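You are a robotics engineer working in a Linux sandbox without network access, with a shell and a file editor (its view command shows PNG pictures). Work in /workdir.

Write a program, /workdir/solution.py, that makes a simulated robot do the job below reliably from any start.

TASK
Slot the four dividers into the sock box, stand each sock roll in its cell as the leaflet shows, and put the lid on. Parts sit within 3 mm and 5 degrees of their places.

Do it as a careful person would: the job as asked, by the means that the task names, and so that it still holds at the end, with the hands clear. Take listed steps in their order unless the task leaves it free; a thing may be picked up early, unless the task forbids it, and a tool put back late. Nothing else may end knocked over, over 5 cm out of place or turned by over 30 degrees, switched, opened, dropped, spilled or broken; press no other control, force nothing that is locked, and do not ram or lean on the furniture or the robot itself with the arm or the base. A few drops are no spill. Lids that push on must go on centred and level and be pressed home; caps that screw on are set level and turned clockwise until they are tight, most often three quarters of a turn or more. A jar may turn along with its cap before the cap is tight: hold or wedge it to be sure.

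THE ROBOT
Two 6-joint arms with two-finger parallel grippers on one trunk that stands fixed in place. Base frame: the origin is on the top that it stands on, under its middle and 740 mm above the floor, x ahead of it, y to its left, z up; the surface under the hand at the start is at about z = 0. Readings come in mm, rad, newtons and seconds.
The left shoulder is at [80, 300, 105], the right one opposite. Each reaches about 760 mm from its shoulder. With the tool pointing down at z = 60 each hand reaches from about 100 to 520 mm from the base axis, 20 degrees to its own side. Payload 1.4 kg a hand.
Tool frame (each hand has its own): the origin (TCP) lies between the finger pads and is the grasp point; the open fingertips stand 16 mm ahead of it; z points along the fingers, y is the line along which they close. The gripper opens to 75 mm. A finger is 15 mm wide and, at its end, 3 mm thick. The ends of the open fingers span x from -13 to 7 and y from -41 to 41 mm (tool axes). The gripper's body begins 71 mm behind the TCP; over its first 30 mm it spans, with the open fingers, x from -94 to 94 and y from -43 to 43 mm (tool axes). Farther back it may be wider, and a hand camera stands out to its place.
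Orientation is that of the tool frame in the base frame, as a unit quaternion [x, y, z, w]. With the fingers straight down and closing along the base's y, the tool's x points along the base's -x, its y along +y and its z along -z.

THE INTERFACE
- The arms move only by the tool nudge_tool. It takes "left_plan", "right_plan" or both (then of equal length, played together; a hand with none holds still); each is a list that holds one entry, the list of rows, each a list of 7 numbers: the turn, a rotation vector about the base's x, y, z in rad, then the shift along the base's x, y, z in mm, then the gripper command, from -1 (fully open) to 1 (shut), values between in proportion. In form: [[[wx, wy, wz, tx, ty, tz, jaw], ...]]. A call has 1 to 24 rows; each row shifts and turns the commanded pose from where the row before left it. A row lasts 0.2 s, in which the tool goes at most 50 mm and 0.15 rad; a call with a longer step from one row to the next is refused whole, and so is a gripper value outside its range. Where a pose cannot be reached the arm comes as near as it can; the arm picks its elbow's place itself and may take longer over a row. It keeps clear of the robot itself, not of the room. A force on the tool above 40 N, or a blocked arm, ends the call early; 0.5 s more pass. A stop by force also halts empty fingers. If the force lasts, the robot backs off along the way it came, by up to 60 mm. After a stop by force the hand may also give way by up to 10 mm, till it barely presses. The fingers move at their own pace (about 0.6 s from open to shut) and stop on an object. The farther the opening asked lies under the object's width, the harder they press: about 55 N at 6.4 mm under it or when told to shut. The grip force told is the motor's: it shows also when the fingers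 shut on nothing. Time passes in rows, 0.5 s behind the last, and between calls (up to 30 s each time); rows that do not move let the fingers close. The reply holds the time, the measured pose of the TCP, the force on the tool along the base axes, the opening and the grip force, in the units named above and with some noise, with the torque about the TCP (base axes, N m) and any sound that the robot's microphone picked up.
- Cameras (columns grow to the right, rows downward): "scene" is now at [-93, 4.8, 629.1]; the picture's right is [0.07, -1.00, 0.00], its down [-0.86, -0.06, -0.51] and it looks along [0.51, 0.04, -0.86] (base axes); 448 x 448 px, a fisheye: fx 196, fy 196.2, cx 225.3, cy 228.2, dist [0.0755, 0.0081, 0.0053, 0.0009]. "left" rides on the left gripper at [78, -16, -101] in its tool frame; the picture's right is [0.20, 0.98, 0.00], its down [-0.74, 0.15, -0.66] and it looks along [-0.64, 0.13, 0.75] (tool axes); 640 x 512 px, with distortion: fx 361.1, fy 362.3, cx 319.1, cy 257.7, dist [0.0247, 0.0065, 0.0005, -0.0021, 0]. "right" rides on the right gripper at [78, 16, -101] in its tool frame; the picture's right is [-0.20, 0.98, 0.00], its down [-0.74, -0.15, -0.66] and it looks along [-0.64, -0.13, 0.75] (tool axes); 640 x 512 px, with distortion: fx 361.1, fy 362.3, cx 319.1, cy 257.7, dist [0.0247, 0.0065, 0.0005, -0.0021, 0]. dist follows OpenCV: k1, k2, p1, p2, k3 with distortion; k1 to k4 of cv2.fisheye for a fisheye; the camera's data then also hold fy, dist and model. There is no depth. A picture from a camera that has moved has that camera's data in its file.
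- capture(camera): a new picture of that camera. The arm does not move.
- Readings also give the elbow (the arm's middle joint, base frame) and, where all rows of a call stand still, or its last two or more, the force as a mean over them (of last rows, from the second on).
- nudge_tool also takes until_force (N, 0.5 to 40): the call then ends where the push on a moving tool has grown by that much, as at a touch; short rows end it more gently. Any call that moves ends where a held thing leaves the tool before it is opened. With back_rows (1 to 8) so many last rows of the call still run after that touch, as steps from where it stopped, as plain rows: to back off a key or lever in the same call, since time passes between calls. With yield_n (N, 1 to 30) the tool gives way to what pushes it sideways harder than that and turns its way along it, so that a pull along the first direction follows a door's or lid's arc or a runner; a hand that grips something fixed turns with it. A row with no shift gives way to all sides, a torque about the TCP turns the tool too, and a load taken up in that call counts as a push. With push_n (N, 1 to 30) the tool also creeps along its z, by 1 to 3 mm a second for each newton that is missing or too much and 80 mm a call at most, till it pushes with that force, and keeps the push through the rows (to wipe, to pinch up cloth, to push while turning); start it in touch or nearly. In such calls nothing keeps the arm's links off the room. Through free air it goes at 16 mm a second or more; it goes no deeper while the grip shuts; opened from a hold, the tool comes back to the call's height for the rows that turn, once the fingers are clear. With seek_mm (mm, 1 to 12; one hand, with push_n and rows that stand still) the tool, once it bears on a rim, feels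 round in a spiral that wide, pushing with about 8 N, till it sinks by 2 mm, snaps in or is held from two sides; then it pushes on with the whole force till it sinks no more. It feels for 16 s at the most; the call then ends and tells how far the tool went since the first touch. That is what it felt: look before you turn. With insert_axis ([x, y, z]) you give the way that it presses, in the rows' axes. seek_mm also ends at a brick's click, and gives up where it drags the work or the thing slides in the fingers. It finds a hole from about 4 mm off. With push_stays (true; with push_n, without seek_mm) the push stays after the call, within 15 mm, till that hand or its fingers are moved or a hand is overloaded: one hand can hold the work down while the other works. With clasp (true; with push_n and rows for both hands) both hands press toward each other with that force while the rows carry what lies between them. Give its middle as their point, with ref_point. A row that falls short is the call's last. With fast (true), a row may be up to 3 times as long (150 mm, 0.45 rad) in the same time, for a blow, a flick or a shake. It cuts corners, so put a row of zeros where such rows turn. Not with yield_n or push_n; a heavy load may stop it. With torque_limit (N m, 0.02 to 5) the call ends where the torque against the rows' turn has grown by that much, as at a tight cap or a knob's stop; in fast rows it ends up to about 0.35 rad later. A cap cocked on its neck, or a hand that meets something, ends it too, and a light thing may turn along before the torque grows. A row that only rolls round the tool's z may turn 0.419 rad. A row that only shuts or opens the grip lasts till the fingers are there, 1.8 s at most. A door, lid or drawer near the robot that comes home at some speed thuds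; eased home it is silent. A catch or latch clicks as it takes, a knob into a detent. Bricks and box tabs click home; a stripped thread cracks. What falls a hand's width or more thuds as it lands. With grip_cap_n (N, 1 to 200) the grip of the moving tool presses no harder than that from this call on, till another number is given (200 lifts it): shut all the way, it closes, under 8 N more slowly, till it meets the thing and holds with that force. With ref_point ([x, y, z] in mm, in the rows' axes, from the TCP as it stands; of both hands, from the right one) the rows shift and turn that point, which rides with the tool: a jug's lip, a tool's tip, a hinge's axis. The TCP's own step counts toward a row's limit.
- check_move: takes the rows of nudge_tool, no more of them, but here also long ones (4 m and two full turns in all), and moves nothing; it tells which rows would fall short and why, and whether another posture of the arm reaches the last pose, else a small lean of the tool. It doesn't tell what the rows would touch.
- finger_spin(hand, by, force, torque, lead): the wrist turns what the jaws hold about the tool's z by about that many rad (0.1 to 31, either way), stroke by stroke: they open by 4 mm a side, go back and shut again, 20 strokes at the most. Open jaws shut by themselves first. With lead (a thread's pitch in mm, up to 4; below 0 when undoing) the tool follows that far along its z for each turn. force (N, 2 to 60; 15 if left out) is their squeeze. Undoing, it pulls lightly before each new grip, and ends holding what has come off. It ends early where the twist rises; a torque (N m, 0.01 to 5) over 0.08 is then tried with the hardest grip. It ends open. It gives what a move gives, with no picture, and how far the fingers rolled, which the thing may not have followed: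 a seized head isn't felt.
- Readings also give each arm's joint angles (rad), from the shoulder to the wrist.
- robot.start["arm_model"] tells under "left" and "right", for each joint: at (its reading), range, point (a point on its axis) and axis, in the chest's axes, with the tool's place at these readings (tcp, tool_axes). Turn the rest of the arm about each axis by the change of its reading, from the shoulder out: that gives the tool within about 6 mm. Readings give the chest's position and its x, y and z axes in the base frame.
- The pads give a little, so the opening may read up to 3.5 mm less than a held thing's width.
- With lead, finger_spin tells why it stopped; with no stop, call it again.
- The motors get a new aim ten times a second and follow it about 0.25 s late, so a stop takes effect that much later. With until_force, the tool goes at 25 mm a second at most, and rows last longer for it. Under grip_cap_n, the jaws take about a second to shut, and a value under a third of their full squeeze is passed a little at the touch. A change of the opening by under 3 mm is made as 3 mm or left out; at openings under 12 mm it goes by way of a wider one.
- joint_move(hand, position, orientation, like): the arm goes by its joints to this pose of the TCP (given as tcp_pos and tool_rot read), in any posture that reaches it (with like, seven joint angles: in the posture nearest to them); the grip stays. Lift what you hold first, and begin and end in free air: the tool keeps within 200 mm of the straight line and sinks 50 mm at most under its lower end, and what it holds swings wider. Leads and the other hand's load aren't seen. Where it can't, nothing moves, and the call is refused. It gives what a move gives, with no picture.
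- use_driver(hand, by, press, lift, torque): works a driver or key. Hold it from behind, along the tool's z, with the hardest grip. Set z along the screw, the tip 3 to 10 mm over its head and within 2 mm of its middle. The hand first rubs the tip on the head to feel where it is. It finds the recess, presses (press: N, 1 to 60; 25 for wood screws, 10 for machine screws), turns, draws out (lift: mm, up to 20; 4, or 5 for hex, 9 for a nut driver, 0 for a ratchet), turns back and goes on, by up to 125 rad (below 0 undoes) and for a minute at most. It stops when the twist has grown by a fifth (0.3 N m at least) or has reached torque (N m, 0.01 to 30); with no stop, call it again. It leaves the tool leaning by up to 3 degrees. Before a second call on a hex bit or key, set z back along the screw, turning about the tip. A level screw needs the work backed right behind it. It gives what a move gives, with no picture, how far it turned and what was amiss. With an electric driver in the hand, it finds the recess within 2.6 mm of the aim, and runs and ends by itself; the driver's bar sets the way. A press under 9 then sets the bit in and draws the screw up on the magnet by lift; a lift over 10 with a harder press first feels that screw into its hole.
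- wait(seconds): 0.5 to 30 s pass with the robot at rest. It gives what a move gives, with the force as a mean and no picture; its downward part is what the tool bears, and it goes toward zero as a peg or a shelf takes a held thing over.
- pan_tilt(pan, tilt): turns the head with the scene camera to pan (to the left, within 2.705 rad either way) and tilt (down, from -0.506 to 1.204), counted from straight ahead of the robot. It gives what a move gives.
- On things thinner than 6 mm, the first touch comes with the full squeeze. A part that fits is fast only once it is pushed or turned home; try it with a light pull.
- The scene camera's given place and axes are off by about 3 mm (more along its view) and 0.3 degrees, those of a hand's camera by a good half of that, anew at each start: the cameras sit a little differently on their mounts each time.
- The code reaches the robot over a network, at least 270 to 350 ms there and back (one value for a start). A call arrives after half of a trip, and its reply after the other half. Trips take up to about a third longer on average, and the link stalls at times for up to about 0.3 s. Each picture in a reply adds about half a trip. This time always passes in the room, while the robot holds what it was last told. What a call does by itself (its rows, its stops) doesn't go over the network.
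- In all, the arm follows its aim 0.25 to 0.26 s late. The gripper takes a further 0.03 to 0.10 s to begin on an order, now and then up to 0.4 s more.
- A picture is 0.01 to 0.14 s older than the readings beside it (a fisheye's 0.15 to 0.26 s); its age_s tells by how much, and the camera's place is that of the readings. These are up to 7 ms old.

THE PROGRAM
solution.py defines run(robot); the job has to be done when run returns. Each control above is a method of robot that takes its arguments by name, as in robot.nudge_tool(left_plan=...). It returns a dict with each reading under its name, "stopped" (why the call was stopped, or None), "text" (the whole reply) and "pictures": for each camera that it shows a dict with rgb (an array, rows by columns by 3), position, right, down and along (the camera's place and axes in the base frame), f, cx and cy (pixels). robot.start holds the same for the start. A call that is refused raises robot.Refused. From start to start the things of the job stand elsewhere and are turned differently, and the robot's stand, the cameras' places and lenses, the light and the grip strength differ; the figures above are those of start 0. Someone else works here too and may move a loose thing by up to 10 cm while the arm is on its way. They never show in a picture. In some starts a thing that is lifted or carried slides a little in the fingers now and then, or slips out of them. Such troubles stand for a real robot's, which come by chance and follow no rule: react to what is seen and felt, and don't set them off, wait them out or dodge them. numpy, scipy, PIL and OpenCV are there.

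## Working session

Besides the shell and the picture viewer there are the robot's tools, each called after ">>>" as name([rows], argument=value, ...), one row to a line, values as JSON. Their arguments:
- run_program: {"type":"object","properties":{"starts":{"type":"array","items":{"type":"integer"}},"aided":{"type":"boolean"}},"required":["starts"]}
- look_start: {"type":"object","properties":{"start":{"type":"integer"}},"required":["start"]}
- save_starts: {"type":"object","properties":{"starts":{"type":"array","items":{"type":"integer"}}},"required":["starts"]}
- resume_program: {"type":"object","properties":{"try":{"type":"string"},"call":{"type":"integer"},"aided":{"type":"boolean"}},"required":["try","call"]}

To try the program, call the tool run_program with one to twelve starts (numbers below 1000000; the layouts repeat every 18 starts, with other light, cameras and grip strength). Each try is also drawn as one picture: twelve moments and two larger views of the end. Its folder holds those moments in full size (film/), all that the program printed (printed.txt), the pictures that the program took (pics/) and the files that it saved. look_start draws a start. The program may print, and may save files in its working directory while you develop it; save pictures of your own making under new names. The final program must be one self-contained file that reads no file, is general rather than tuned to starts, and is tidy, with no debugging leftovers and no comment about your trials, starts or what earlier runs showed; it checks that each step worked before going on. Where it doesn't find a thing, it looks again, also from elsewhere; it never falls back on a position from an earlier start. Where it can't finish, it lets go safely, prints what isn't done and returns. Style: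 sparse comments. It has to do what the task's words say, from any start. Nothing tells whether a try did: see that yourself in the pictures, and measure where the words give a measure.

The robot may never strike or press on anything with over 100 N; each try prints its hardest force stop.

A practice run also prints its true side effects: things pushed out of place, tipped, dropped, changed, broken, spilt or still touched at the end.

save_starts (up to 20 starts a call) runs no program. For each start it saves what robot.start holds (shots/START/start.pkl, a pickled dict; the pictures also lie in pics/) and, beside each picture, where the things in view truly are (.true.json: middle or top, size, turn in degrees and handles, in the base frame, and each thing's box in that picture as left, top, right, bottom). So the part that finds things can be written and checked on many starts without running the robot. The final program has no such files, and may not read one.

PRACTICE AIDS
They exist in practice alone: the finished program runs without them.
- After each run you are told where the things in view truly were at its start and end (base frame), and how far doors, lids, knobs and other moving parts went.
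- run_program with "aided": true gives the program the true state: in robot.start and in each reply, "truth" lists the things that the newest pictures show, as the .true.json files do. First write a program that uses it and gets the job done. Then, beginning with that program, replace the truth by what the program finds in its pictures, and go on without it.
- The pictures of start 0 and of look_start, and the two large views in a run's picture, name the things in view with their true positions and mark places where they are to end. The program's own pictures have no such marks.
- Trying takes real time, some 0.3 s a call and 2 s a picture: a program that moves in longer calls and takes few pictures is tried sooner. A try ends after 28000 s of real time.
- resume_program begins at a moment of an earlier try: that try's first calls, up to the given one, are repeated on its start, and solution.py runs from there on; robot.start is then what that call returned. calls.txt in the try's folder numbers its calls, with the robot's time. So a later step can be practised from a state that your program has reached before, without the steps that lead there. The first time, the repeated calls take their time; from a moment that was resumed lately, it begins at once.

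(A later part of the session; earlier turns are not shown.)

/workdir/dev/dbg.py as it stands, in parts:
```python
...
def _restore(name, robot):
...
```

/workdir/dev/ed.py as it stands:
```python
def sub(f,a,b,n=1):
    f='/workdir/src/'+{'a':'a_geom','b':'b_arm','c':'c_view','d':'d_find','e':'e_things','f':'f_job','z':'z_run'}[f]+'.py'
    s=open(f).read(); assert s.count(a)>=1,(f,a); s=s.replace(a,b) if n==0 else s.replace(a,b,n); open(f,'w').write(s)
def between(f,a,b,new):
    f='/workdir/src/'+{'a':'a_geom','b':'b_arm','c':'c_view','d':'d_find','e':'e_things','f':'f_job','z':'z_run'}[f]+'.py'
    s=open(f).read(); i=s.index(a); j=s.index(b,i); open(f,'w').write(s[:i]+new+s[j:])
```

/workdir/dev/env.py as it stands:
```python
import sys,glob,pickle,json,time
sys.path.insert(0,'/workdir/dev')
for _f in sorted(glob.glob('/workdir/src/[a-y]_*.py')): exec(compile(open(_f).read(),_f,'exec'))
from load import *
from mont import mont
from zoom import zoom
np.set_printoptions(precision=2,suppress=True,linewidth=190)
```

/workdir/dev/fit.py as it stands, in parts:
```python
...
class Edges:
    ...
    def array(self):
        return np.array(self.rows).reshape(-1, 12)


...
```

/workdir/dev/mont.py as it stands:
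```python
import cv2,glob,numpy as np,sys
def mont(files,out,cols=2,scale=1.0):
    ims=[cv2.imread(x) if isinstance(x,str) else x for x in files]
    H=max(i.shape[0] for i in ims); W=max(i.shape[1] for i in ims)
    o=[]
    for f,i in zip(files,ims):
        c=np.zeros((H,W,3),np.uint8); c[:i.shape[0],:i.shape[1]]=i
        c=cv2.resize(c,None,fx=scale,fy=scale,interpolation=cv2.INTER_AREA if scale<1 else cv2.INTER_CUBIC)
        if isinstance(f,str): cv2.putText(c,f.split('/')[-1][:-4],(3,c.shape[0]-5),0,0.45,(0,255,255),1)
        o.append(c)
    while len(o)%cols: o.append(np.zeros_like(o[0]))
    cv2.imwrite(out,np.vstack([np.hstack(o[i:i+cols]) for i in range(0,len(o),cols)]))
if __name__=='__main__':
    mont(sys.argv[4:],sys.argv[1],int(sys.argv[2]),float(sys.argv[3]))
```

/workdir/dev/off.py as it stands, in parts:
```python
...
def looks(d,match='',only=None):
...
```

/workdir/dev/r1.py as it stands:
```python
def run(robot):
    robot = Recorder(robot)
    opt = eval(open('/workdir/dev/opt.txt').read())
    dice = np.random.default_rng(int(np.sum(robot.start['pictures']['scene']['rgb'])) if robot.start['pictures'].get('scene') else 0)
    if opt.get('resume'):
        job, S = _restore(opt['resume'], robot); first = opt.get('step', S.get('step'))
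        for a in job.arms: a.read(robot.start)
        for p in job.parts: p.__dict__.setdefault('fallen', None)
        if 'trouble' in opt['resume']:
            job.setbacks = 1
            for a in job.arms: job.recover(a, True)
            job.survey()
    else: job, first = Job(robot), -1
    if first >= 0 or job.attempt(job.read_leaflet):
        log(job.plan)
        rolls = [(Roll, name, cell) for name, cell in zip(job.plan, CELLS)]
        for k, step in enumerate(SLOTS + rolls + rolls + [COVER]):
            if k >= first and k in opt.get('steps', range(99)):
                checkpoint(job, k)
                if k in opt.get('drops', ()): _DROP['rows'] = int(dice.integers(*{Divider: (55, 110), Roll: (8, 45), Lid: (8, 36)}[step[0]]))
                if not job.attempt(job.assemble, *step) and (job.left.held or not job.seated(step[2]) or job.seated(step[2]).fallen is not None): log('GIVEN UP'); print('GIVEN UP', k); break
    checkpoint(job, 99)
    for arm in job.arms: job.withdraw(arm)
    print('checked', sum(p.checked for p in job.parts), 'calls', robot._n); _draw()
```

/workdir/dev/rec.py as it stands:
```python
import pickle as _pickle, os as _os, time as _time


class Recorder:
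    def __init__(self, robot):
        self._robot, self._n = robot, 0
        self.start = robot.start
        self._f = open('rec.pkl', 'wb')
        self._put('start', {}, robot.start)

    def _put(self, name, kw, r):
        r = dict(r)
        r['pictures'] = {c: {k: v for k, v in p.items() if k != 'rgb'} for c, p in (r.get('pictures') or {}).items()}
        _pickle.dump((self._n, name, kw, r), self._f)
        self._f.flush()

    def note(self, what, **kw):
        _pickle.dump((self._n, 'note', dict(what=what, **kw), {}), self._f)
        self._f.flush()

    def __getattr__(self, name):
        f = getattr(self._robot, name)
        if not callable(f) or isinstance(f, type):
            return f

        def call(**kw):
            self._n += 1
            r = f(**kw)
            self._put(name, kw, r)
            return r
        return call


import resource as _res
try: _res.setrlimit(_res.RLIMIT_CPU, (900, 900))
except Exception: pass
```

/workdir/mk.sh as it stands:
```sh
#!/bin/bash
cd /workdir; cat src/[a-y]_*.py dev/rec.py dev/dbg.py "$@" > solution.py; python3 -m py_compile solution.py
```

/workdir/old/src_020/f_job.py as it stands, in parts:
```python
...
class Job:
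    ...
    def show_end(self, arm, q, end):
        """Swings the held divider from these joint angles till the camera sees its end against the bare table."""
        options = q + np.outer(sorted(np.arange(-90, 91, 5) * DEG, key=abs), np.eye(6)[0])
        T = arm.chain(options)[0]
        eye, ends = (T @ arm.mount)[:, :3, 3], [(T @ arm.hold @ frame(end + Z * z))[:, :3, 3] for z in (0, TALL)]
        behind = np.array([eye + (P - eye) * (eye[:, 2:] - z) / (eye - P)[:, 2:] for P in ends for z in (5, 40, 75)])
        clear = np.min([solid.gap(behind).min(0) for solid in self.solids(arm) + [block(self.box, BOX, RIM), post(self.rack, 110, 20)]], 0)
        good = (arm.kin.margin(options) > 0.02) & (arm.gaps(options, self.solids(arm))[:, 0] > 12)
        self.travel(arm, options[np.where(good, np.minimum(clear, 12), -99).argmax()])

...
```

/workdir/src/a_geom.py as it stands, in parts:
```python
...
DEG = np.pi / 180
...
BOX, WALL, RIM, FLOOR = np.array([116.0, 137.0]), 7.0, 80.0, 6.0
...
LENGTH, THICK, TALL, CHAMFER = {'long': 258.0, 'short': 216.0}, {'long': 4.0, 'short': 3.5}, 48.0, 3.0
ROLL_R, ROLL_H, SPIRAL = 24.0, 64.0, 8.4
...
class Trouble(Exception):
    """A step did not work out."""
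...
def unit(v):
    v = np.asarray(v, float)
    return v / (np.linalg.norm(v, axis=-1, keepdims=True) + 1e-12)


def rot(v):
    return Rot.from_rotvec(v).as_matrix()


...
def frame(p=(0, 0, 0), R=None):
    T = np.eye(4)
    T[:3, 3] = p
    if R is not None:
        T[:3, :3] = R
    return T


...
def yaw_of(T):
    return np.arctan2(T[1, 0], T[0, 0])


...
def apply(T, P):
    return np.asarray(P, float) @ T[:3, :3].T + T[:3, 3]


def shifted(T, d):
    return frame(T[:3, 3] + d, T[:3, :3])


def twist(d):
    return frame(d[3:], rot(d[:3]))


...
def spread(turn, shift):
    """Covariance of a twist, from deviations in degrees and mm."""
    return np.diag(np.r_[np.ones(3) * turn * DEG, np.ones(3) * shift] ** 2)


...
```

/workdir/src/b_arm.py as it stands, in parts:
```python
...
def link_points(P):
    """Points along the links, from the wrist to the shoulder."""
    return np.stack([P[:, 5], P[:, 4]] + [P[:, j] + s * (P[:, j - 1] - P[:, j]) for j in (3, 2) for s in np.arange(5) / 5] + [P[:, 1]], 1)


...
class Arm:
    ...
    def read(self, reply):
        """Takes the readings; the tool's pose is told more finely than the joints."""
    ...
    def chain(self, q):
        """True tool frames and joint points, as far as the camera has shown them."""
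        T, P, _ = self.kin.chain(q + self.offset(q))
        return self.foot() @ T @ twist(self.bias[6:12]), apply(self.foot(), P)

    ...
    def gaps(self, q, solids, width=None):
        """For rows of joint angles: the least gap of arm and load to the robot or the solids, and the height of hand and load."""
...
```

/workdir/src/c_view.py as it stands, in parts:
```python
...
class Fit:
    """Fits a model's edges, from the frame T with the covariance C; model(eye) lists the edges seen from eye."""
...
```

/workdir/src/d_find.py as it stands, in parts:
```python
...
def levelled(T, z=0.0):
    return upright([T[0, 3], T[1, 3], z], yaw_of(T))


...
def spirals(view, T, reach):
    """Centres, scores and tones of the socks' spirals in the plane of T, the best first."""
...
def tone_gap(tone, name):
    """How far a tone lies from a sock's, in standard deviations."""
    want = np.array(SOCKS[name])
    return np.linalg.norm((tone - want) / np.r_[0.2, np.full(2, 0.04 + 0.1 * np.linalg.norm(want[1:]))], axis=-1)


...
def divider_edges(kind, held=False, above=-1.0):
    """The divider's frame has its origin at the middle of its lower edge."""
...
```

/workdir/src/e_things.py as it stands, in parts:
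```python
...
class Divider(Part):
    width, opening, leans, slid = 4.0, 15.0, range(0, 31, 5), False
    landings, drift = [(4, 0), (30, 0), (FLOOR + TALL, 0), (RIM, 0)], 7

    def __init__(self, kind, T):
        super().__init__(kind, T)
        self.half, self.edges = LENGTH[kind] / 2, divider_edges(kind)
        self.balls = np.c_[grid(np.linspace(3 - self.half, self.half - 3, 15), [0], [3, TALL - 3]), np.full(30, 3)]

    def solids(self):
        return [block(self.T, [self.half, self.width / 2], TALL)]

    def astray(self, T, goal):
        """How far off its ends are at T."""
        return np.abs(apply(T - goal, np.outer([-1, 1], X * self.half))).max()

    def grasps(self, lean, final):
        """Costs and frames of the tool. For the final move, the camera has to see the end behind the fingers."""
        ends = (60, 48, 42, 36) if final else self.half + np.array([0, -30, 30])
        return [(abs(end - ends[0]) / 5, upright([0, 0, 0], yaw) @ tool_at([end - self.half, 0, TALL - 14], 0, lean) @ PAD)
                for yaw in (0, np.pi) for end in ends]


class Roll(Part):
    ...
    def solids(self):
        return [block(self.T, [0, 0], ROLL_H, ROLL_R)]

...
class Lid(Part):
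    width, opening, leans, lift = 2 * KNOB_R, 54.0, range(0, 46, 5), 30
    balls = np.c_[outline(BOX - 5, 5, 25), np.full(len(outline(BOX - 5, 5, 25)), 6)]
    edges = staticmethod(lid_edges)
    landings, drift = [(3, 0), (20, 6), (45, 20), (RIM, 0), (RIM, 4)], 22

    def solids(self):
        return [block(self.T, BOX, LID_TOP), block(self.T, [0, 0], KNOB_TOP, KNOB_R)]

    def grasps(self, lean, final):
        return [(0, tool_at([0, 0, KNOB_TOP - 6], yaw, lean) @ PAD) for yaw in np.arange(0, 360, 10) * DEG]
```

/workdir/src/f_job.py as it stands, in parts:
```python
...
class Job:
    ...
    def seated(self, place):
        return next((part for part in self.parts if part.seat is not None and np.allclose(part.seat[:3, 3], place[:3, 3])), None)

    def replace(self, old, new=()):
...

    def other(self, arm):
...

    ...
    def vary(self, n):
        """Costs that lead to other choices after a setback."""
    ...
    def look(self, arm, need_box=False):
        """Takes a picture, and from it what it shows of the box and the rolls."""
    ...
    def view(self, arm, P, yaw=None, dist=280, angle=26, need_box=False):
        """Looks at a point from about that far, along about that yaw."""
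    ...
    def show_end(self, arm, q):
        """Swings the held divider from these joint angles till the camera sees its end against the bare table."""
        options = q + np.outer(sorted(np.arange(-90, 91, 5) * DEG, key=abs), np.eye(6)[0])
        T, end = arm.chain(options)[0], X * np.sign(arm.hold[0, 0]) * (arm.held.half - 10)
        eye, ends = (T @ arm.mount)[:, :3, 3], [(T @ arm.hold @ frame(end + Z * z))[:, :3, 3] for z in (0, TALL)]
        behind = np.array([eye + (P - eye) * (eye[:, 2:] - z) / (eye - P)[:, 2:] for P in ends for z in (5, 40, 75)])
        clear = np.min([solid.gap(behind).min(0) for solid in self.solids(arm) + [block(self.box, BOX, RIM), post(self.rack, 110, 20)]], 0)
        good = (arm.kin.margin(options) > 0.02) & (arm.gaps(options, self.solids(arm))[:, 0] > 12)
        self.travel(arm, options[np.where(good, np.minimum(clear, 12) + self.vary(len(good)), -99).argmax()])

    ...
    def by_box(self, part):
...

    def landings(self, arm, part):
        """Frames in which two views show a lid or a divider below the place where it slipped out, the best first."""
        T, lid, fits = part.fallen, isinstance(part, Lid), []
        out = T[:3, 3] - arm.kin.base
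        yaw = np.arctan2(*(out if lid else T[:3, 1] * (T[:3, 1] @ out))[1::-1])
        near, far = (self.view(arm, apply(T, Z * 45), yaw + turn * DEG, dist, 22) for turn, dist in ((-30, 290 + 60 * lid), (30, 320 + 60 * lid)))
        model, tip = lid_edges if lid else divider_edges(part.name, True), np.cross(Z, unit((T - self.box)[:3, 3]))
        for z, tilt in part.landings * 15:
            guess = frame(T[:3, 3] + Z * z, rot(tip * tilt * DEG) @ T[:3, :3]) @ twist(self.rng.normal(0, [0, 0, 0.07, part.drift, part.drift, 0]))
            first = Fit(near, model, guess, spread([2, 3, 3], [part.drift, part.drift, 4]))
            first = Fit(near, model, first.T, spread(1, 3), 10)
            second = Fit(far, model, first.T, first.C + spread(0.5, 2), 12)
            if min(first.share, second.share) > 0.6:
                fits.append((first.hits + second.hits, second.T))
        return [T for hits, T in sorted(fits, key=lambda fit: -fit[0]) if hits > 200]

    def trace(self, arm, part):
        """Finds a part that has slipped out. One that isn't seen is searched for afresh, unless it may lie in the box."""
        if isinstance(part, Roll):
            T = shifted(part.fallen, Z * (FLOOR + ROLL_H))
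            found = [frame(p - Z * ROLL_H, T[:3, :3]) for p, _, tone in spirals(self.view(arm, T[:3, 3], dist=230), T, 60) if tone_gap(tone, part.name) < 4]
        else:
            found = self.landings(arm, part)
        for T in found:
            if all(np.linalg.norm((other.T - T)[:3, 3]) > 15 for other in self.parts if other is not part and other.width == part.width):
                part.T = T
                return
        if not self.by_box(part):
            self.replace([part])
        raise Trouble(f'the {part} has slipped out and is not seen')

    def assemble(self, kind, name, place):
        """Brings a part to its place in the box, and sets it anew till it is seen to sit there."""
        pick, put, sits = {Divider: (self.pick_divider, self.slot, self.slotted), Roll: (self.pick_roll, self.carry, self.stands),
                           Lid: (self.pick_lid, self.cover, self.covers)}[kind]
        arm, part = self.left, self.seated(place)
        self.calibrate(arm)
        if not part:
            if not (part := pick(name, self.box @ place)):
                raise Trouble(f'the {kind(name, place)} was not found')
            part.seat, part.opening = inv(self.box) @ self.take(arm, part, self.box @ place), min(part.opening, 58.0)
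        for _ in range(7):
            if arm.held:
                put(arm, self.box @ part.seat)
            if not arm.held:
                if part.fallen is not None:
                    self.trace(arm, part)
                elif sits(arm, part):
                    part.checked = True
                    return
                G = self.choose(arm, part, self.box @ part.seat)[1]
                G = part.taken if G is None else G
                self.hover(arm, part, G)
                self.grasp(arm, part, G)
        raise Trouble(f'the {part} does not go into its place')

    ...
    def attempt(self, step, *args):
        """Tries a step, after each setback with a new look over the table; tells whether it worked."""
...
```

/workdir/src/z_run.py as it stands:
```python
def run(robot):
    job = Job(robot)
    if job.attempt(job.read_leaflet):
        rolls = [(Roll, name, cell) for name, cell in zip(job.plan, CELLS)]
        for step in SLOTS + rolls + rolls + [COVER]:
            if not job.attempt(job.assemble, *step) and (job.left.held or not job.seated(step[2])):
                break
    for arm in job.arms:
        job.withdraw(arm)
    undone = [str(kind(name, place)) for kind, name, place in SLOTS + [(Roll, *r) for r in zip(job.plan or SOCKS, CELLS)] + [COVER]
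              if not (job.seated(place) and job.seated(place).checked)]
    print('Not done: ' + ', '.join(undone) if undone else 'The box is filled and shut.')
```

```bash
cd /workdir && cp -r src old/src_042 && python3 - <<'E'
import sys; sys.path.insert(0,'dev')
from ed import *
between('f','    def landings(self, arm, part):','    def assemble(self', '''    def landings(self, arm, part):
        """Frames in which two views show a lid or a divider below the place where it slipped out, the best first."""
        T, lid, fits = part.fallen, isinstance(part, Lid), []
        out = T[:3, 3] - arm.kin.base
        yaw = np.arctan2(*(out if lid else T[:3, 1] * (T[:3, 1] @ out))[1::-1])
        near, far = (self.view(arm, apply(T, Z * 45), yaw + turn * DEG, dist, 22) for turn, dist in ((-30, 290 + 60 * lid), (30, 320 + 60 * lid)))
        model, tip = lid_edges if lid else divider_edges(part.name, True), np.cross(Z, unit((T - self.box)[:3, 3]))
        ground = FLOOR if self.by_box(part) and not lid else part.origin[2, 3]
        for z, tilt in part.landings * 12:
            guess = frame(T[:3, 3] + Z * max(z, ground), rot(tip * tilt * DEG) @ T[:3, :3])
            first = Fit(near, model, guess @ twist(self.rng.multivariate_normal(np.zeros(6), part.scatter)), part.scatter)
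            second = Fit(far, model, first.T, part.scatter / 4, 20)
            first = Fit(near, model, second.T, part.scatter / 9, 10)
            if min(first.share, second.share) > 0.6:
                fits.append((first.hits + second.hits, second.T))
        return [T for hits, T in sorted(fits, key=lambda fit: -fit[0]) if hits > 200]

    def trace(self, arm, part):
        """Finds a part that has slipped out. One that isn't seen is searched for afresh, unless it may be lying across the box."""
        if roll := isinstance(part, Roll):
            T = shifted(part.fallen, Z * (FLOOR + ROLL_H))
            found = [frame(p - Z * ROLL_H, T[:3, :3]) for p, _, tone in spirals(self.view(arm, T[:3, 3], dist=230), T, 60) if tone_gap(tone, part.name) < 4]
        else:
            found = self.landings(arm, part)
        for T in found:
            if all(np.linalg.norm((other.T - T)[:3, 3]) > 15 for other in self.parts if other is not part and other.width == part.width):
                part.T = T
                return
        if roll or not self.by_box(part):
            self.replace([part])
        raise Trouble(f'the {part} has slipped out and is not seen')

''')
sub('e',"    landings, drift = [(4, 0), (30, 0), (FLOOR + TALL, 0), (RIM, 0)], 7","    landings, scatter = [(0, 0), (30, 0), (FLOOR + TALL, 0), (RIM, 0)], spread([0.3, 0.5, 3], [7, 7, 0.5])")
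sub('e',"    landings, drift = [(3, 0), (20, 6), (45, 20), (RIM, 0), (RIM, 4)], 22","    landings, scatter = [(0, 0), (20, 6), (45, 20), (RIM, 0), (RIM, 4)], spread([2, 2, 3], [22, 22, 3])")
sub('f',"np.minimum(clear, 12) + self.vary(len(good)), -99)","np.minimum(clear, 12), -99)")
sub('z',"""            if not job.attempt(job.assemble, *step) and (job.left.held or not job.seated(step[2])):
                break""","""            if not job.attempt(job.assemble, *step):
                part = job.seated(step[2])
                if not part or part.fallen is not None or job.left.held:
                    break""")
E
grep -n "def between" -A8 dev/ed.py; sed -n '/def landings/,/def assemble/p' src/f_job.py | tail -8
cat > dev/t94.py <<'E'
exec(open('/workdir/dev/off.py').read())
for d in sorted(glob.glob('runs/040_*')):
    L=list(looks(d,'trace'))
    for (n,tag,job,arm),(n2,tag2,job2,arm2) in zip(L[::2],L[1::2]):
        part=[p for p in job.parts if isinstance(p,Lid)][0]
        part.fallen=levelled(part.T)
        V=[job.look(arm),job2.look(arm2)]
        job.view=lambda *a,**k: V.pop(0)
        true=[t for t in job2.truth if 'lid' in t['name']][0]
        t0=time.process_time()
        F=job.landings(arm,part)
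        print(d,n,n2,true['centre'],true['yaw'],true['tilt'],job.box[:3,3],len(F),[(apply(T,Z*17.5),round(yaw_of(T)/DEG,1),round(np.arccos(min(T[2,2],1))/DEG,1)) for T in F[:3]],time.process_time()-t0)
E
python3 dev/t94.py
```

```text
4:def between(f,a,b,new):
5-    f='/workdir/src/'+{'a':'a_geom','b':'b_arm','c':'c_view','d':'d_find','e':'e_things','f':'f_job','z':'z_run'}[f]+'.py'
6-    s=open(f).read(); i=s.index(a); j=s.index(b,i); open(f,'w').write(s[:i]+new+s[j:])
            if all(np.linalg.norm((other.T - T)[:3, 3]) > 15 for other in self.parts if other is not part and other.width == part.width):
                part.T = T
                return
        if roll or not self.by_box(part):
            self.replace([part])
        raise Trouble(f'the {part} has slipped out and is not seen')

    def assemble(self, kind, name, place):
runs/040_start117 41 50 [370.0, 317.0, 96.0] -90.0 3 [334.19 281.55   0.  ] 12 [(array([380.52, 319.04,  98.54]), np.float64(0.1), np.float64(2.8)), (array([380.5 , 319.04,  98.55]), np.float64(0.1), np.float64(2.8)), (array([380.46, 319.05,  98.59]), np.float64(0.1), np.float64(2.9))] 20.349221506
```

```bash
cd /workdir && echo "{'steps':[0,22],'drops':[0,22]}" > dev/opt.txt && sed -i 's/Divider: (55, 110)/Divider: (40, 75)/' dev/r1.py && ./mk.sh dev/r1.py && python3 -c "import ast;ast.parse(open('solution.py').read())"
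```

```text
(no output)
```

>>> run_program(starts=[131,132,133,134,135,136], aided=true)

```text
start 131: the program ran to its end; ended at 192 s after 49 calls; force stops 0; side effects: none; picture: runs/043_start131/film.png
truly, at the start (base frame, mm): long divider middle [132.0, 479.0, 24.0], turned -103.0 degrees; short divider middle [194.0, 490.0, 32.0], turned -90.0 degrees; long divider middle [373.0, 509.0, 24.0], turned -86.0 degrees; short divider middle [228.0, 490.0, 32.0], turned -90.0 degrees; black sock roll middle [490.0, 12.0, 32.0], turned 55.0 degrees; grey sock roll middle [324.0, -44.0, 32.0], turned 80.0 degrees; white sock roll middle [512.0, 174.0, 32.0], turned 68.0 degrees; blue sock roll middle [146.0, -34.0, 32.0], turned -108.0 degrees; green sock roll middle [383.0, -206.0, 32.0], turned -154.0 degrees; teal sock roll middle [331.0, -125.0, 32.0], turned 62.0 degrees; red sock roll middle [484.0, -106.0, 32.0], turned 32.0 degrees; yellow sock roll middle [59.0, 156.0, 32.0], turned -88.0 degrees; pink sock roll middle [463.0, -284.0, 32.0], turned 171.0 degrees; sock box lid middle [556.0, 549.0, 18.0], turned 10.0 degrees; sock box middle [325.0, 180.0, 40.0], turned -90.0 degrees; leaflet middle [674.0, 120.0, 133.0], turned -90.0 degrees
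truly, at the end (base frame, mm): long divider middle [132.0, 479.0, 24.0], turned -103.0 degrees; short divider middle [194.0, 490.0, 32.0], turned -90.0 degrees; long divider middle [353.0, 506.0, 2.0], turned -84.0 degrees; short divider middle [228.0, 490.0, 32.0], turned -90.0 degrees; black sock roll middle [490.0, 12.0, 32.0], turned 55.0 degrees; grey sock roll middle [324.0, -44.0, 32.0], turned 80.0 degrees; white sock roll middle [512.0, 174.0, 32.0], turned 68.0 degrees; blue sock roll middle [146.0, -34.0, 32.0], turned -108.0 degrees; green sock roll middle [383.0, -206.0, 32.0], turned -154.0 degrees; teal sock roll middle [331.0, -125.0, 32.0], turned 62.0 degrees; red sock roll middle [484.0, -106.0, 32.0], turned 32.0 degrees; yellow sock roll middle [59.0, 156.0, 32.0], turned -88.0 degrees; pink sock roll middle [463.0, -284.0, 32.0], turned 171.0 degrees; sock box lid middle [556.0, 549.0, 18.0], turned 10.0 degrees; sock box middle [325.0, 180.0, 40.0], turned -90.0 degrees; leaflet middle [674.0, 120.0, 133.0], turned -90.0 degrees
Setback: no free way for the left arm
Setback: no free way for the left arm
Setback: no free way for the left arm
Setback: left arm cannot reach
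Setback: left arm cannot reach
Setback: left arm cannot reach
GIVEN UP 0
checked 0 calls 49

start 132: the program ran to its end; ended at 407 s after 184 calls; force stops 0; side effects: none; picture: runs/043_start132/film.png
truly, at the start (base frame, mm): long divider middle [169.0, 593.0, 24.0], turned -90.0 degrees; short divider middle [194.0, 590.0, 32.0], turned -90.0 degrees; long divider middle [351.0, 567.0, 24.0], turned -95.0 degrees; short divider middle [228.0, 590.0, 32.0], turned -90.0 degrees; black sock roll middle [94.0, -31.0, 32.0], turned 74.0 degrees; grey sock roll middle [463.0, 20.0, 32.0], turned -165.0 degrees; white sock roll middle [477.0, -101.0, 32.0], turned -155.0 degrees; blue sock roll middle [160.0, 319.0, 32.0], turned 46.0 degrees; green sock roll middle [516.0, -214.0, 32.0], turned 62.0 degrees; teal sock roll middle [120.0, 193.0, 32.0], turned -118.0 degrees; red sock roll middle [343.0, -145.0, 32.0], turned -45.0 degrees; yellow sock roll middle [240.0, -54.0, 32.0], turned 172.0 degrees; pink sock roll middle [497.0, 97.0, 32.0], turned -160.0 degrees; sock box lid middle [592.0, 621.0, 18.0], turned -176.0 degrees; sock box middle [325.0, 280.0, 40.0], turned -90.0 degrees; leaflet middle [647.0, 192.0, 133.0], turned -88.0 degrees
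truly, at the end (base frame, mm): long divider middle [169.0, 593.0, 24.0], turned -90.0 degrees; short divider middle [194.0, 590.0, 32.0], turned -90.0 degrees; long divider middle [362.0, 280.0, 30.0], turned -90.0 degrees; short divider middle [228.0, 590.0, 32.0], turned -90.0 degrees; black sock roll middle [94.0, -31.0, 32.0], turned 74.0 degrees; grey sock roll middle [463.0, 20.0, 32.0], turned -165.0 degrees; white sock roll middle [477.0, -101.0, 32.0], turned -155.0 degrees; blue sock roll middle [160.0, 319.0, 32.0], turned 46.0 degrees; green sock roll middle [516.0, -214.0, 32.0], turned 62.0 degrees; teal sock roll middle [120.0, 193.0, 32.0], turned -118.0 degrees; red sock roll middle [343.0, -145.0, 32.0], turned -45.0 degrees; yellow sock roll middle [240.0, -54.0, 32.0], turned 172.0 degrees; pink sock roll middle [497.0, 97.0, 32.0], turned -160.0 degrees; sock box lid middle [325.0, 280.0, 92.0], turned 90.0 degrees
Setback: forced drop
Setback: forced drop
checked 2 calls 184

start 133: the program ran to its end; ended at 290 s after 92 calls; force stops 0; side effects: none; picture: runs/043_start133/film.png
truly, at the start (base frame, mm): long divider middle [262.0, 590.0, 32.0], turned -90.0 degrees; short divider middle [194.0, 590.0, 32.0], turned -90.0 degrees; long divider middle [309.0, 568.0, 32.0], turned -90.0 degrees; short divider middle [228.0, 590.0, 32.0], turned -90.0 degrees; black sock roll middle [413.0, 71.0, 32.0], turned 122.0 degrees; grey sock roll middle [378.0, -121.0, 32.0], turned -1.0 degrees; white sock roll middle [265.0, 67.0, 32.0], turned 8.0 degrees; blue sock roll middle [106.0, -84.0, 32.0], turned -15.0 degrees; green sock roll middle [272.0, -56.0, 32.0], turned 121.0 degrees; teal sock roll middle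 [119.0, 194.0, 32.0], turned -18.0 degrees; red sock roll middle [479.0, -24.0, 32.0], turned -8.0 degrees; yellow sock roll middle [86.0, 106.0, 32.0], turned 29.0 degrees; pink sock roll middle [491.0, 173.0, 32.0], turned 84.0 degrees; sock box lid middle [522.0, 713.0, 18.0], turned 158.0 degrees; sock box middle [325.0, 280.0, 40.0], turned -90.0 degrees; leaflet middle [674.0, 220.0, 133.0], turned -90.0 degrees
truly, at the end (base frame, mm): long divider middle [241.0, 1.0, 47.0], turned 63.0 degrees; short divider middle [194.0, 590.0, 32.0], turned -90.0 degrees; long divider middle [309.0, 568.0, 32.0], turned -90.0 degrees; short divider middle [228.0, 590.0, 32.0], turned -90.0 degrees; black sock roll middle [413.0, 71.0, 32.0], turned 122.0 degrees; grey sock roll middle [378.0, -121.0, 32.0], turned -1.0 degrees; white sock roll middle [266.0, 68.0, 32.0], turned 8.0 degrees; blue sock roll middle [106.0, -84.0, 32.0], turned -15.0 degrees; green sock roll middle [273.0, -57.0, 32.0], turned 122.0 degrees; teal sock roll middle [119.0, 194.0, 32.0], turned -18.0 degrees; red sock roll middle [479.0, -24.0, 32.0], turned -8.0 degrees; yellow sock roll middle [86.0, 106.0, 32.0], turned 29.0 degrees; pink sock roll middle [491.0, 173.0, 32.0], turned 84.0 degrees; sock box lid middle [522.0, 713.0, 18.0], turned 158.0 degrees
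Setback: forced drop
Setback: the long divider has slipped out and is not seen
Setback: the long divider has slipped out and is not seen
Setback: the long divider has slipped out and is not seen
Setback: the long divider has slipped out and is not seen
Setback: the long divider has slipped out and is not seen
GIVEN UP 0
checked 0 calls 92

start 134: the program ran to its end; ended at 291 s after 94 calls; force stops 0; side effects: none; picture: runs/043_start134/film.png
truly, at the start (base frame, mm): long divider middle [338.0, 477.0, 24.0], turned -84.0 degrees; short divider middle [194.0, 490.0, 32.0], turned -90.0 degrees; long divider middle [296.0, 490.0, 32.0], turned -90.0 degrees; short divider middle [228.0, 490.0, 32.0], turned -90.0 degrees; black sock roll middle [336.0, -89.0, 32.0], turned 112.0 degrees; grey sock roll middle [95.0, -78.0, 32.0], turned 36.0 degrees; white sock roll middle [442.0, -179.0, 32.0], turned -41.0 degrees; blue sock roll middle [357.0, -320.0, 32.0], turned -75.0 degrees; green sock roll middle [345.0, -240.0, 32.0], turned 34.0 degrees; teal sock roll middle [515.0, 141.0, 32.0], turned 160.0 degrees; red sock roll middle [515.0, -17.0, 32.0], turned -106.0 degrees; yellow sock roll middle [306.0, -9.0, 32.0], turned -104.0 degrees; pink sock roll middle [143.0, 84.0, 32.0], turned 154.0 degrees; sock box lid middle [550.0, 552.0, 18.0], turned 140.0 degrees; sock box middle [325.0, 180.0, 40.0], turned -90.0 degrees; leaflet middle [675.0, 129.0, 133.0], turned -91.0 degrees
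truly, at the end (base frame, mm): long divider middle [338.0, 477.0, 24.0], turned -84.0 degrees; short divider middle [194.0, 490.0, 32.0], turned -90.0 degrees; long divider middle [222.0, -26.0, 52.0], turned 63.0 degrees; short divider middle [228.0, 490.0, 32.0], turned -90.0 degrees; black sock roll middle [336.0, -89.0, 32.0], turned 112.0 degrees; grey sock roll middle [95.0, -78.0, 32.0], turned 36.0 degrees; white sock roll middle [442.0, -179.0, 32.0], turned -41.0 degrees; blue sock roll middle [357.0, -320.0, 32.0], turned -75.0 degrees; green sock roll middle [345.0, -240.0, 32.0], turned 34.0 degrees; teal sock roll middle [515.0, 141.0, 32.0], turned 160.0 degrees; red sock roll middle [515.0, -17.0, 32.0], turned -106.0 degrees; yellow sock roll middle [306.0, -9.0, 32.0], turned -104.0 degrees; pink sock roll middle [143.0, 84.0, 32.0], turned 154.0 degrees; sock box lid middle [550.0, 552.0, 18.0], turned 140.0 degrees
Setback: forced drop
Setback: the long divider has slipped out and is not seen
Setback: the long divider has slipped out and is not seen
Setback: the long divider has slipped out and is not seen
Setback: the long divider has slipped out and is not seen
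Setback: the long divider has slipped out and is not seen
GIVEN UP 0
checked 0 calls 94

start 135: the program ran to its end; ended at 453 s after 211 calls; force stops 0; side effects: none; picture: runs/043_start135/film.png
truly, at the start (base frame, mm): long divider middle [157.0, 593.0, 24.0], turned -84.0 degrees; short divider middle [194.0, 590.0, 32.0], turned -90.0 degrees; long divider middle [296.0, 589.0, 32.0], turned -90.0 degrees; short divider middle [228.0, 590.0, 32.0], turned -90.0 degrees; black sock roll middle [338.0, -117.0, 32.0], turned 106.0 degrees; grey sock roll middle [256.0, -130.0, 32.0], turned -34.0 degrees; white sock roll middle [483.0, -50.0, 32.0], turned -110.0 degrees; blue sock roll middle [191.0, -43.0, 32.0], turned 16.0 degrees; green sock roll middle [391.0, -8.0, 32.0], turned -48.0 degrees; teal sock roll middle [347.0, 85.0, 32.0], turned 108.0 degrees; red sock roll middle [167.0, 89.0, 32.0], turned -54.0 degrees; yellow sock roll middle [370.0, -226.0, 32.0], turned 24.0 degrees; pink sock roll middle [504.0, 179.0, 32.0], turned -148.0 degrees; sock box lid middle [459.0, 595.0, 18.0], turned -83.0 degrees; sock box middle [325.0, 280.0, 40.0], turned -90.0 degrees; leaflet middle [675.0, 159.0, 133.0], turned -88.0 degrees
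truly, at the end (base frame, mm): long divider middle [157.0, 593.0, 24.0], turned -84.0 degrees; short divider middle [194.0, 590.0, 32.0], turned -90.0 degrees; long divider middle [362.0, 281.0, 30.0], turned -90.0 degrees; short divider middle [228.0, 590.0, 32.0], turned -90.0 degrees; black sock roll middle [338.0, -117.0, 32.0], turned 106.0 degrees; grey sock roll middle [256.0, -130.0, 32.0], turned -34.0 degrees; white sock roll middle [483.0, -50.0, 32.0], turned -110.0 degrees; blue sock roll middle [191.0, -43.0, 32.0], turned 16.0 degrees; green sock roll middle [391.0, -8.0, 32.0], turned -48.0 degrees; teal sock roll middle [347.0, 85.0, 32.0], turned 108.0 degrees; red sock roll middle [167.0, 89.0, 32.0], turned -54.0 degrees; yellow sock roll middle [370.0, -226.0, 32.0], turned 24.0 degrees; pink sock roll middle [504.0, 179.0, 32.0], turned -148.0 degrees; sock box lid middle [325.0, 280.0, 92.0], turned -90.0 degrees
Setback: forced drop
Setback: the box lid is not in the fingers
Setback: forced drop
checked 2 calls 211

start 136: the program ran to its end; ended at 381 s after 178 calls; force stops 0; side effects: none; picture: runs/043_start136/film.png
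truly, at the start (base frame, mm): long divider middle [330.0, 601.0, 24.0], turned -84.0 degrees; short divider middle [194.0, 590.0, 32.0], turned -90.0 degrees; long divider middle [296.0, 590.0, 32.0], turned -90.0 degrees; short divider middle [228.0, 590.0, 32.0], turned -90.0 degrees; black sock roll middle [172.0, 91.0, 32.0], turned 50.0 degrees; grey sock roll middle [272.0, -90.0, 32.0], turned 95.0 degrees; white sock roll middle [435.0, -2.0, 32.0], turned 104.0 degrees; blue sock roll middle [200.0, -3.0, 32.0], turned -44.0 degrees; green sock roll middle [348.0, -252.0, 32.0], turned 132.0 degrees; teal sock roll middle [332.0, 36.0, 32.0], turned 160.0 degrees; red sock roll middle [497.0, 181.0, 32.0], turned -23.0 degrees; yellow sock roll middle [474.0, -131.0, 32.0], turned -42.0 degrees; pink sock roll middle [63.0, -155.0, 32.0], turned 103.0 degrees; sock box lid middle [536.0, 694.0, 18.0], turned 162.0 degrees; sock box middle [325.0, 280.0, 40.0], turned -90.0 degrees; leaflet middle [675.0, 229.0, 133.0], turned -88.0 degrees
truly, at the end (base frame, mm): long divider middle [330.0, 601.0, 24.0], turned -84.0 degrees; short divider middle [194.0, 590.0, 32.0], turned -90.0 degrees; long divider middle [362.0, 281.0, 30.0], turned 90.0 degrees; short divider middle [228.0, 590.0, 32.0], turned -90.0 degrees; black sock roll middle [172.0, 91.0, 32.0], turned 50.0 degrees; grey sock roll middle [272.0, -90.0, 32.0], turned 95.0 degrees; white sock roll middle [435.0, -2.0, 32.0], turned 104.0 degrees; blue sock roll middle [200.0, -3.0, 32.0], turned -44.0 degrees; green sock roll middle [348.0, -252.0, 32.0], turned 132.0 degrees; teal sock roll middle [332.0, 36.0, 32.0], turned 160.0 degrees; red sock roll middle [497.0, 181.0, 32.0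], turned -23.0 degrees; yellow sock roll middle [474.0, -131.0, 32.0], turned -42.0 degrees; pink sock roll middle [63.0, -155.0, 32.0], turned 103.0 degrees; sock box lid middle [326.0, 280.0, 92.0], turned 90.0 degrees
Setback: forced drop
Setback: forced drop
checked 2 calls 178
```

```bash
cd /workdir && cat runs/043_start131/log.txt | cut -c1-250; cat runs/043_start131/calls.txt | tail -32 | cut -c1-200
```

```text
  9 left  read_leaflet:1157/calibrate:1151 box ok hits 253 share 0.95 strain  5.1 moved [-2.2 13.5 -2.3] tcp [240.  229.1 211.4] w 74.9 rolls 3
 11 left  read_leaflet:1157/calibrate:1151 box ok hits 241 share 0.93 strain  3.4 moved [-1.2  2.4  1.5] tcp [257.9 148.3 188.2] w 74.9 rolls 3
 13 left  read_leaflet:1157/calibrate:1151 box ok hits 164 share 0.91 strain  2.9 moved [ 1.9 -0.6  1.2] tcp [312.  225.4 176.3] w 74.9 rolls 3
 15 left  read_leaflet:1159              box -- hits   0 share 0.00 strain  0.0 moved [ 0.2  0.3 -1. ] tcp [472.  -38.9 180.9] w 74.9 rolls 3
     fit read_leaflet:1159: hits 156 share 0.98 strain 0.6 d [-0.2  0.3 -0.   1.1 -0.1  6.1] sd [0.  0.6 0.1 2.8 0.2 0.6]
['black', 'grey', 'white', 'blue', 'green', 'teal', 'red', 'yellow', 'pink']
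CHECKPOINT call 15 step 0 cpu 6
 17 left  find_dividers:1321             box -- hits  18 share 0.82 strain  0.8 moved [-0. -0. -0.] tcp [229.1 368.6 146. ] w 74.9 rolls 3
 19 left  find_dividers:1321             box ok hits  40 share 1.00 strain  1.0 moved [ 1.7 -1.1  0.2] tcp [306.7 350.3 168.9] w 74.9 rolls 3
 21 left  find_dividers:1321             box -- hits  22 share 0.85 strain  0.8 moved [-0.1  0.1 -0.1] tcp [362.3 375.4 163.8] w 74.9 rolls 3
     choose left long divider [364.2 515.8   0. ] cost 36 [-71.   0.  39.] (yaw 95 lean 0) (yaw -89 lean 0) t 0.1
     choose left long divider [105.5 398.6   0. ] none
     choose left long divider [364.2 515.8   0. ] cost 36 [-71.   0.  39.] (yaw 95 lean 0) (yaw -89 lean 0) t 0.1
SEARCH take:1218 left [-0.2  0.2  1.5  1.4  1.8  1.4] [-0.5  0.3  1.6  1.3  1.5  1.2] vias 1 cpu 0.8
 23 left  take:1219                      box -- hits   0 share 0.00 strain  0.0 moved [-0.1  0.  -0. ] tcp [372.5 420.9  99.1] w 50.2 rolls 3
     fit take:1219: hits 152 share 0.94 strain 2.4 d [-0.4  0.3  0.1  2.3 -0.7  3. ] sd [0.3 0.3 0.  0.6 0.3 2. ]
     glide 26 take:1221/grasp:1228 z 72.0 left [-0.2  0.1 -0.1  0.4  0.1  0.3] F [-0.1 -0.3  2.1]
     settle take:1221/grasp:1229 calls 0 from [-0.2  0.1 -0.1  0.4  0.1  0.3] to [-0.2  0.1 -0.1  0.4  0.1  0.3] F [-0.1 -0.3  2.1]
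     settle take:1221/grasp:1231 calls 0 from [-0.   0.1 -0.   0.1 -0.1  0.1] to [-0.   0.1 -0.   0.1 -0.1  0.1] F [ 0.5 -0.8  2.1]
     glide 30 slot:1350/lift:1259 z 57.1 left [ 0.2 -0.1  0.1 -0.1 -0.9 -1.5] F [ 2.1  0.  -3.2]
SEARCH slot:1352 left [-0.5  0.4  1.4  1.4  1.5  1.1] [-1.1  0.1  1.6  1.4  1.5 -1. ] vias None cpu 21.6
TROUBLE 31 Trouble('no free way for the left arm') attempt:1585/assemble:1549/slot:1352/show_end:1341/travel:1027/travel:449/search:475
     glide 33 recover:1571/lift:1259 z 139.7 left [ 0.1  0.1 -0.1 -0.2 -0.6  0.4] F [-7.2 -3.5 -4.6]
SEARCH  left [-0.5  0.4  1.3  1.4  1.5  1.1] [-2.2  0.2  1.3  0.9  1.6 -0. ] vias None cpu 28.5
TROUBLE 34 Trouble('no free way for the left arm') attempt:1584/survey:1033/park:1023/travel:449/search:475
     glide 36 recover:1571/lift:1259 z 154.9 left [-0.   0.   0.  -0.1 -0.6 -0.1] F [-6.7 -3.1 -4.5]
SEARCH  left [-0.5  0.4  1.2  1.5  1.5  1.1] [-2.2  0.2  1.3  0.9  1.6 -0. ] vias None cpu 30.0
TROUBLE 37 Trouble('no free way for the left arm') attempt:1584/survey:1033/park:1023/travel:449/search:475
TROUBLE 38 Trouble('left arm cannot reach') attempt:1583/recover:1571/lift:1259/glide:381
TROUBLE 39 Trouble('left arm cannot reach') attempt:1583/recover:1571/lift:1259/glide:381
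TROUBLE 40 Trouble('left arm cannot reach') attempt:1583/recover:1571/lift:1259/glide:381
GIVEN UP
CHECKPOINT call 40 step 99 cpu 92
     glide 42 withdraw:1599 z 150.9 left [ 0.  -0.   0.  -0.1 -0.2 -1.2] F [3.6 1.5 0.7]
     glide 43 withdraw:1599 z 146.9 left [ 0.  -0.1  0.1  0.4 -0.4 -0.7] F [3.8 1.7 0.5]
     glide 44 withdraw:1599 z 142.9 left [ 0.1 -0.2 -0.1 -0.2  0.1 -1. ] F [4.4 1.3 0.3]
     glide 45 withdraw:1599 z 138.9 left [ 0.   0.  -0.   0.1  0.1 -0.8] F [6.3 4.  2.4]
     glide 46 withdraw:1599 z 134.9 left [ 0.  -0.1  0.  -0.7  0.6 -0.1] F [3.  1.8 0.5]
     glide 47 withdraw:1599 z 130.9 left [ 0.1 -0.1  0.   0.6 -0.3 -0.6] F [ 3.3  1.2 -0.6]
DROP 48 long divider withdraw:1599 w 0.0 step 0 [362.9 517.1  87. ]
18 52.0 s nudge_tool
19 52.4 s capture
20 54.6 s nudge_tool
21 55.0 s capture
22 61.1 s nudge_tool
23 61.4 s capture
24 63.0 s nudge_tool
25 64.7 s nudge_tool
26 66.8 s nudge_tool
27 68.8 s nudge_tool
28 70.0 s nudge_tool
29 71.7 s nudge_tool
30 73.5 s nudge_tool
31 76.2 s nudge_tool
32 99.8 s wait
33 101.7 s nudge_tool
34 103.5 s wait
35 134.2 s wait
36 136.0 s nudge_tool
37 137.8 s wait
38 169.7 s wait
39 171.5 s wait
40 173.3 s wait
41 175.2 s wait
42 177.0 s nudge_tool
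43 178.9 s nudge_tool
44 180.7 s nudge_tool
45 182.6 s nudge_tool
46 184.4 s nudge_tool
47 186.3 s nudge_tool
48 190.2 s nudge_tool
49 192.0 s wait
```

View /workdir/runs/043_start131/film.png

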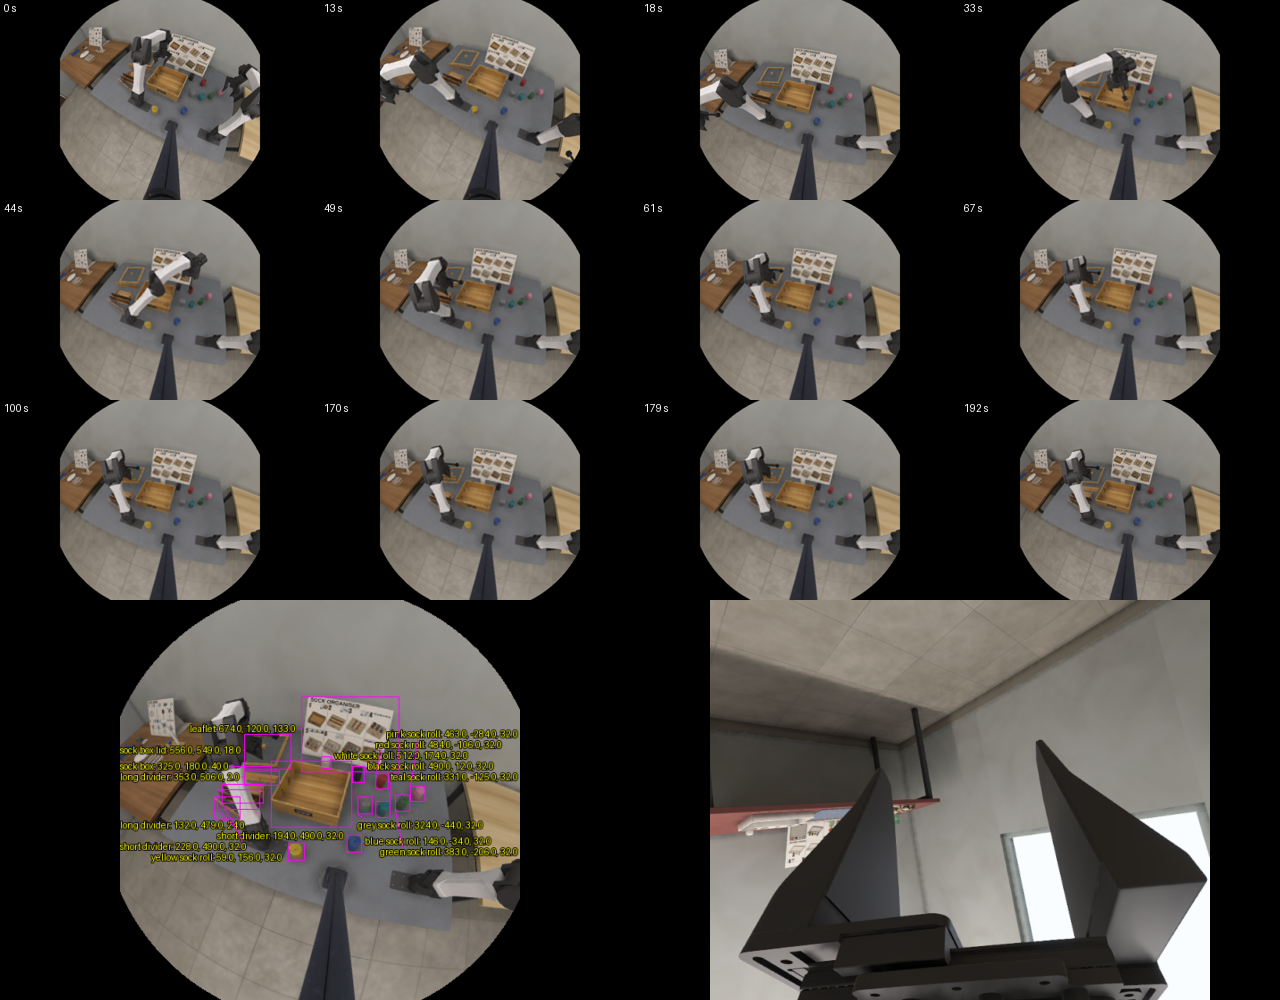

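```bash
cd /workdir && cat > dev/t95.py <<'E'
exec(open('/workdir/dev/off.py').read())
job,S=_restore('runs/043_start131/dbg/trouble_031.pkl_',None)
arm=job.left
for p in job.parts: print(p,p.T[:3,3],yaw_of(p.T)/DEG)
goal=np.array([-1.1,0.1,1.6,1.4,1.5,-1.])
Q=np.linspace(arm.q,goal,7)
print(arm.gaps(Q,job.solids(arm)).T)
for s in job.solids(arm):
    g=arm.gaps(Q,[s])[:,0]
    if g.min()<15: print(s.T[:3,3],s.half,g)
print(arm.gaps(Q,[]).T)
print(link_points(arm.chain(arm.q)[1])[0])
E
python3 dev/t95.py; python3 dev/mont.py /tmp/m.png 3 0.65 runs/043_start131/dbg/017.jpg runs/043_start131/dbg/019.jpg runs/043_start131/dbg/021.jpg
```

```text
box lid [550.75 558.5    0.  ] -80.2196644022111
None roll [507.54 185.08   0.  ] 0.0
None roll [323.06 -34.84   0.  ] 0.0
None roll [490.33  22.13   0.  ] 0.0
short divider [182.67 502.29   4.  ] 90.97865809241883
short divider [217.84 501.31   4.  ] 90.52029430091062
long divider [364.73 518.15   2.95] 95.23163410954828
long divider [105.53 398.59   0.  ] 76.17525999862598
[[ 10.45  10.58  10.75  10.98  11.26  11.61  12.02]
 [ 83.09  88.4   94.13  99.55 102.72 105.37 107.83]]
[105.53 398.59  24.  ] [129.   2.  24.] [10.45 10.58 10.75 10.98 11.26 11.61 12.02]
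[[ 58.18  58.16  58.13  58.11  58.08  58.05  58.01]
 [ 83.09  88.4   94.13  99.55 102.72 105.37 107.83]]
[[368.28 490.6  256.37]
 [402.37 511.16 291.29]
 [368.76 491.71 365.56]
 [325.71 465.58 362.6 ]
 [282.67 439.44 359.64]
 [239.62 413.31 356.68]
 [196.58 387.18 353.71]
 [153.54 361.04 350.75]
 [138.1  351.08 301.24]
 [122.66 341.13 251.72]
 [107.23 331.17 202.21]
 [ 91.79 321.21 152.69]
 [ 76.35 311.26 103.18]]
```

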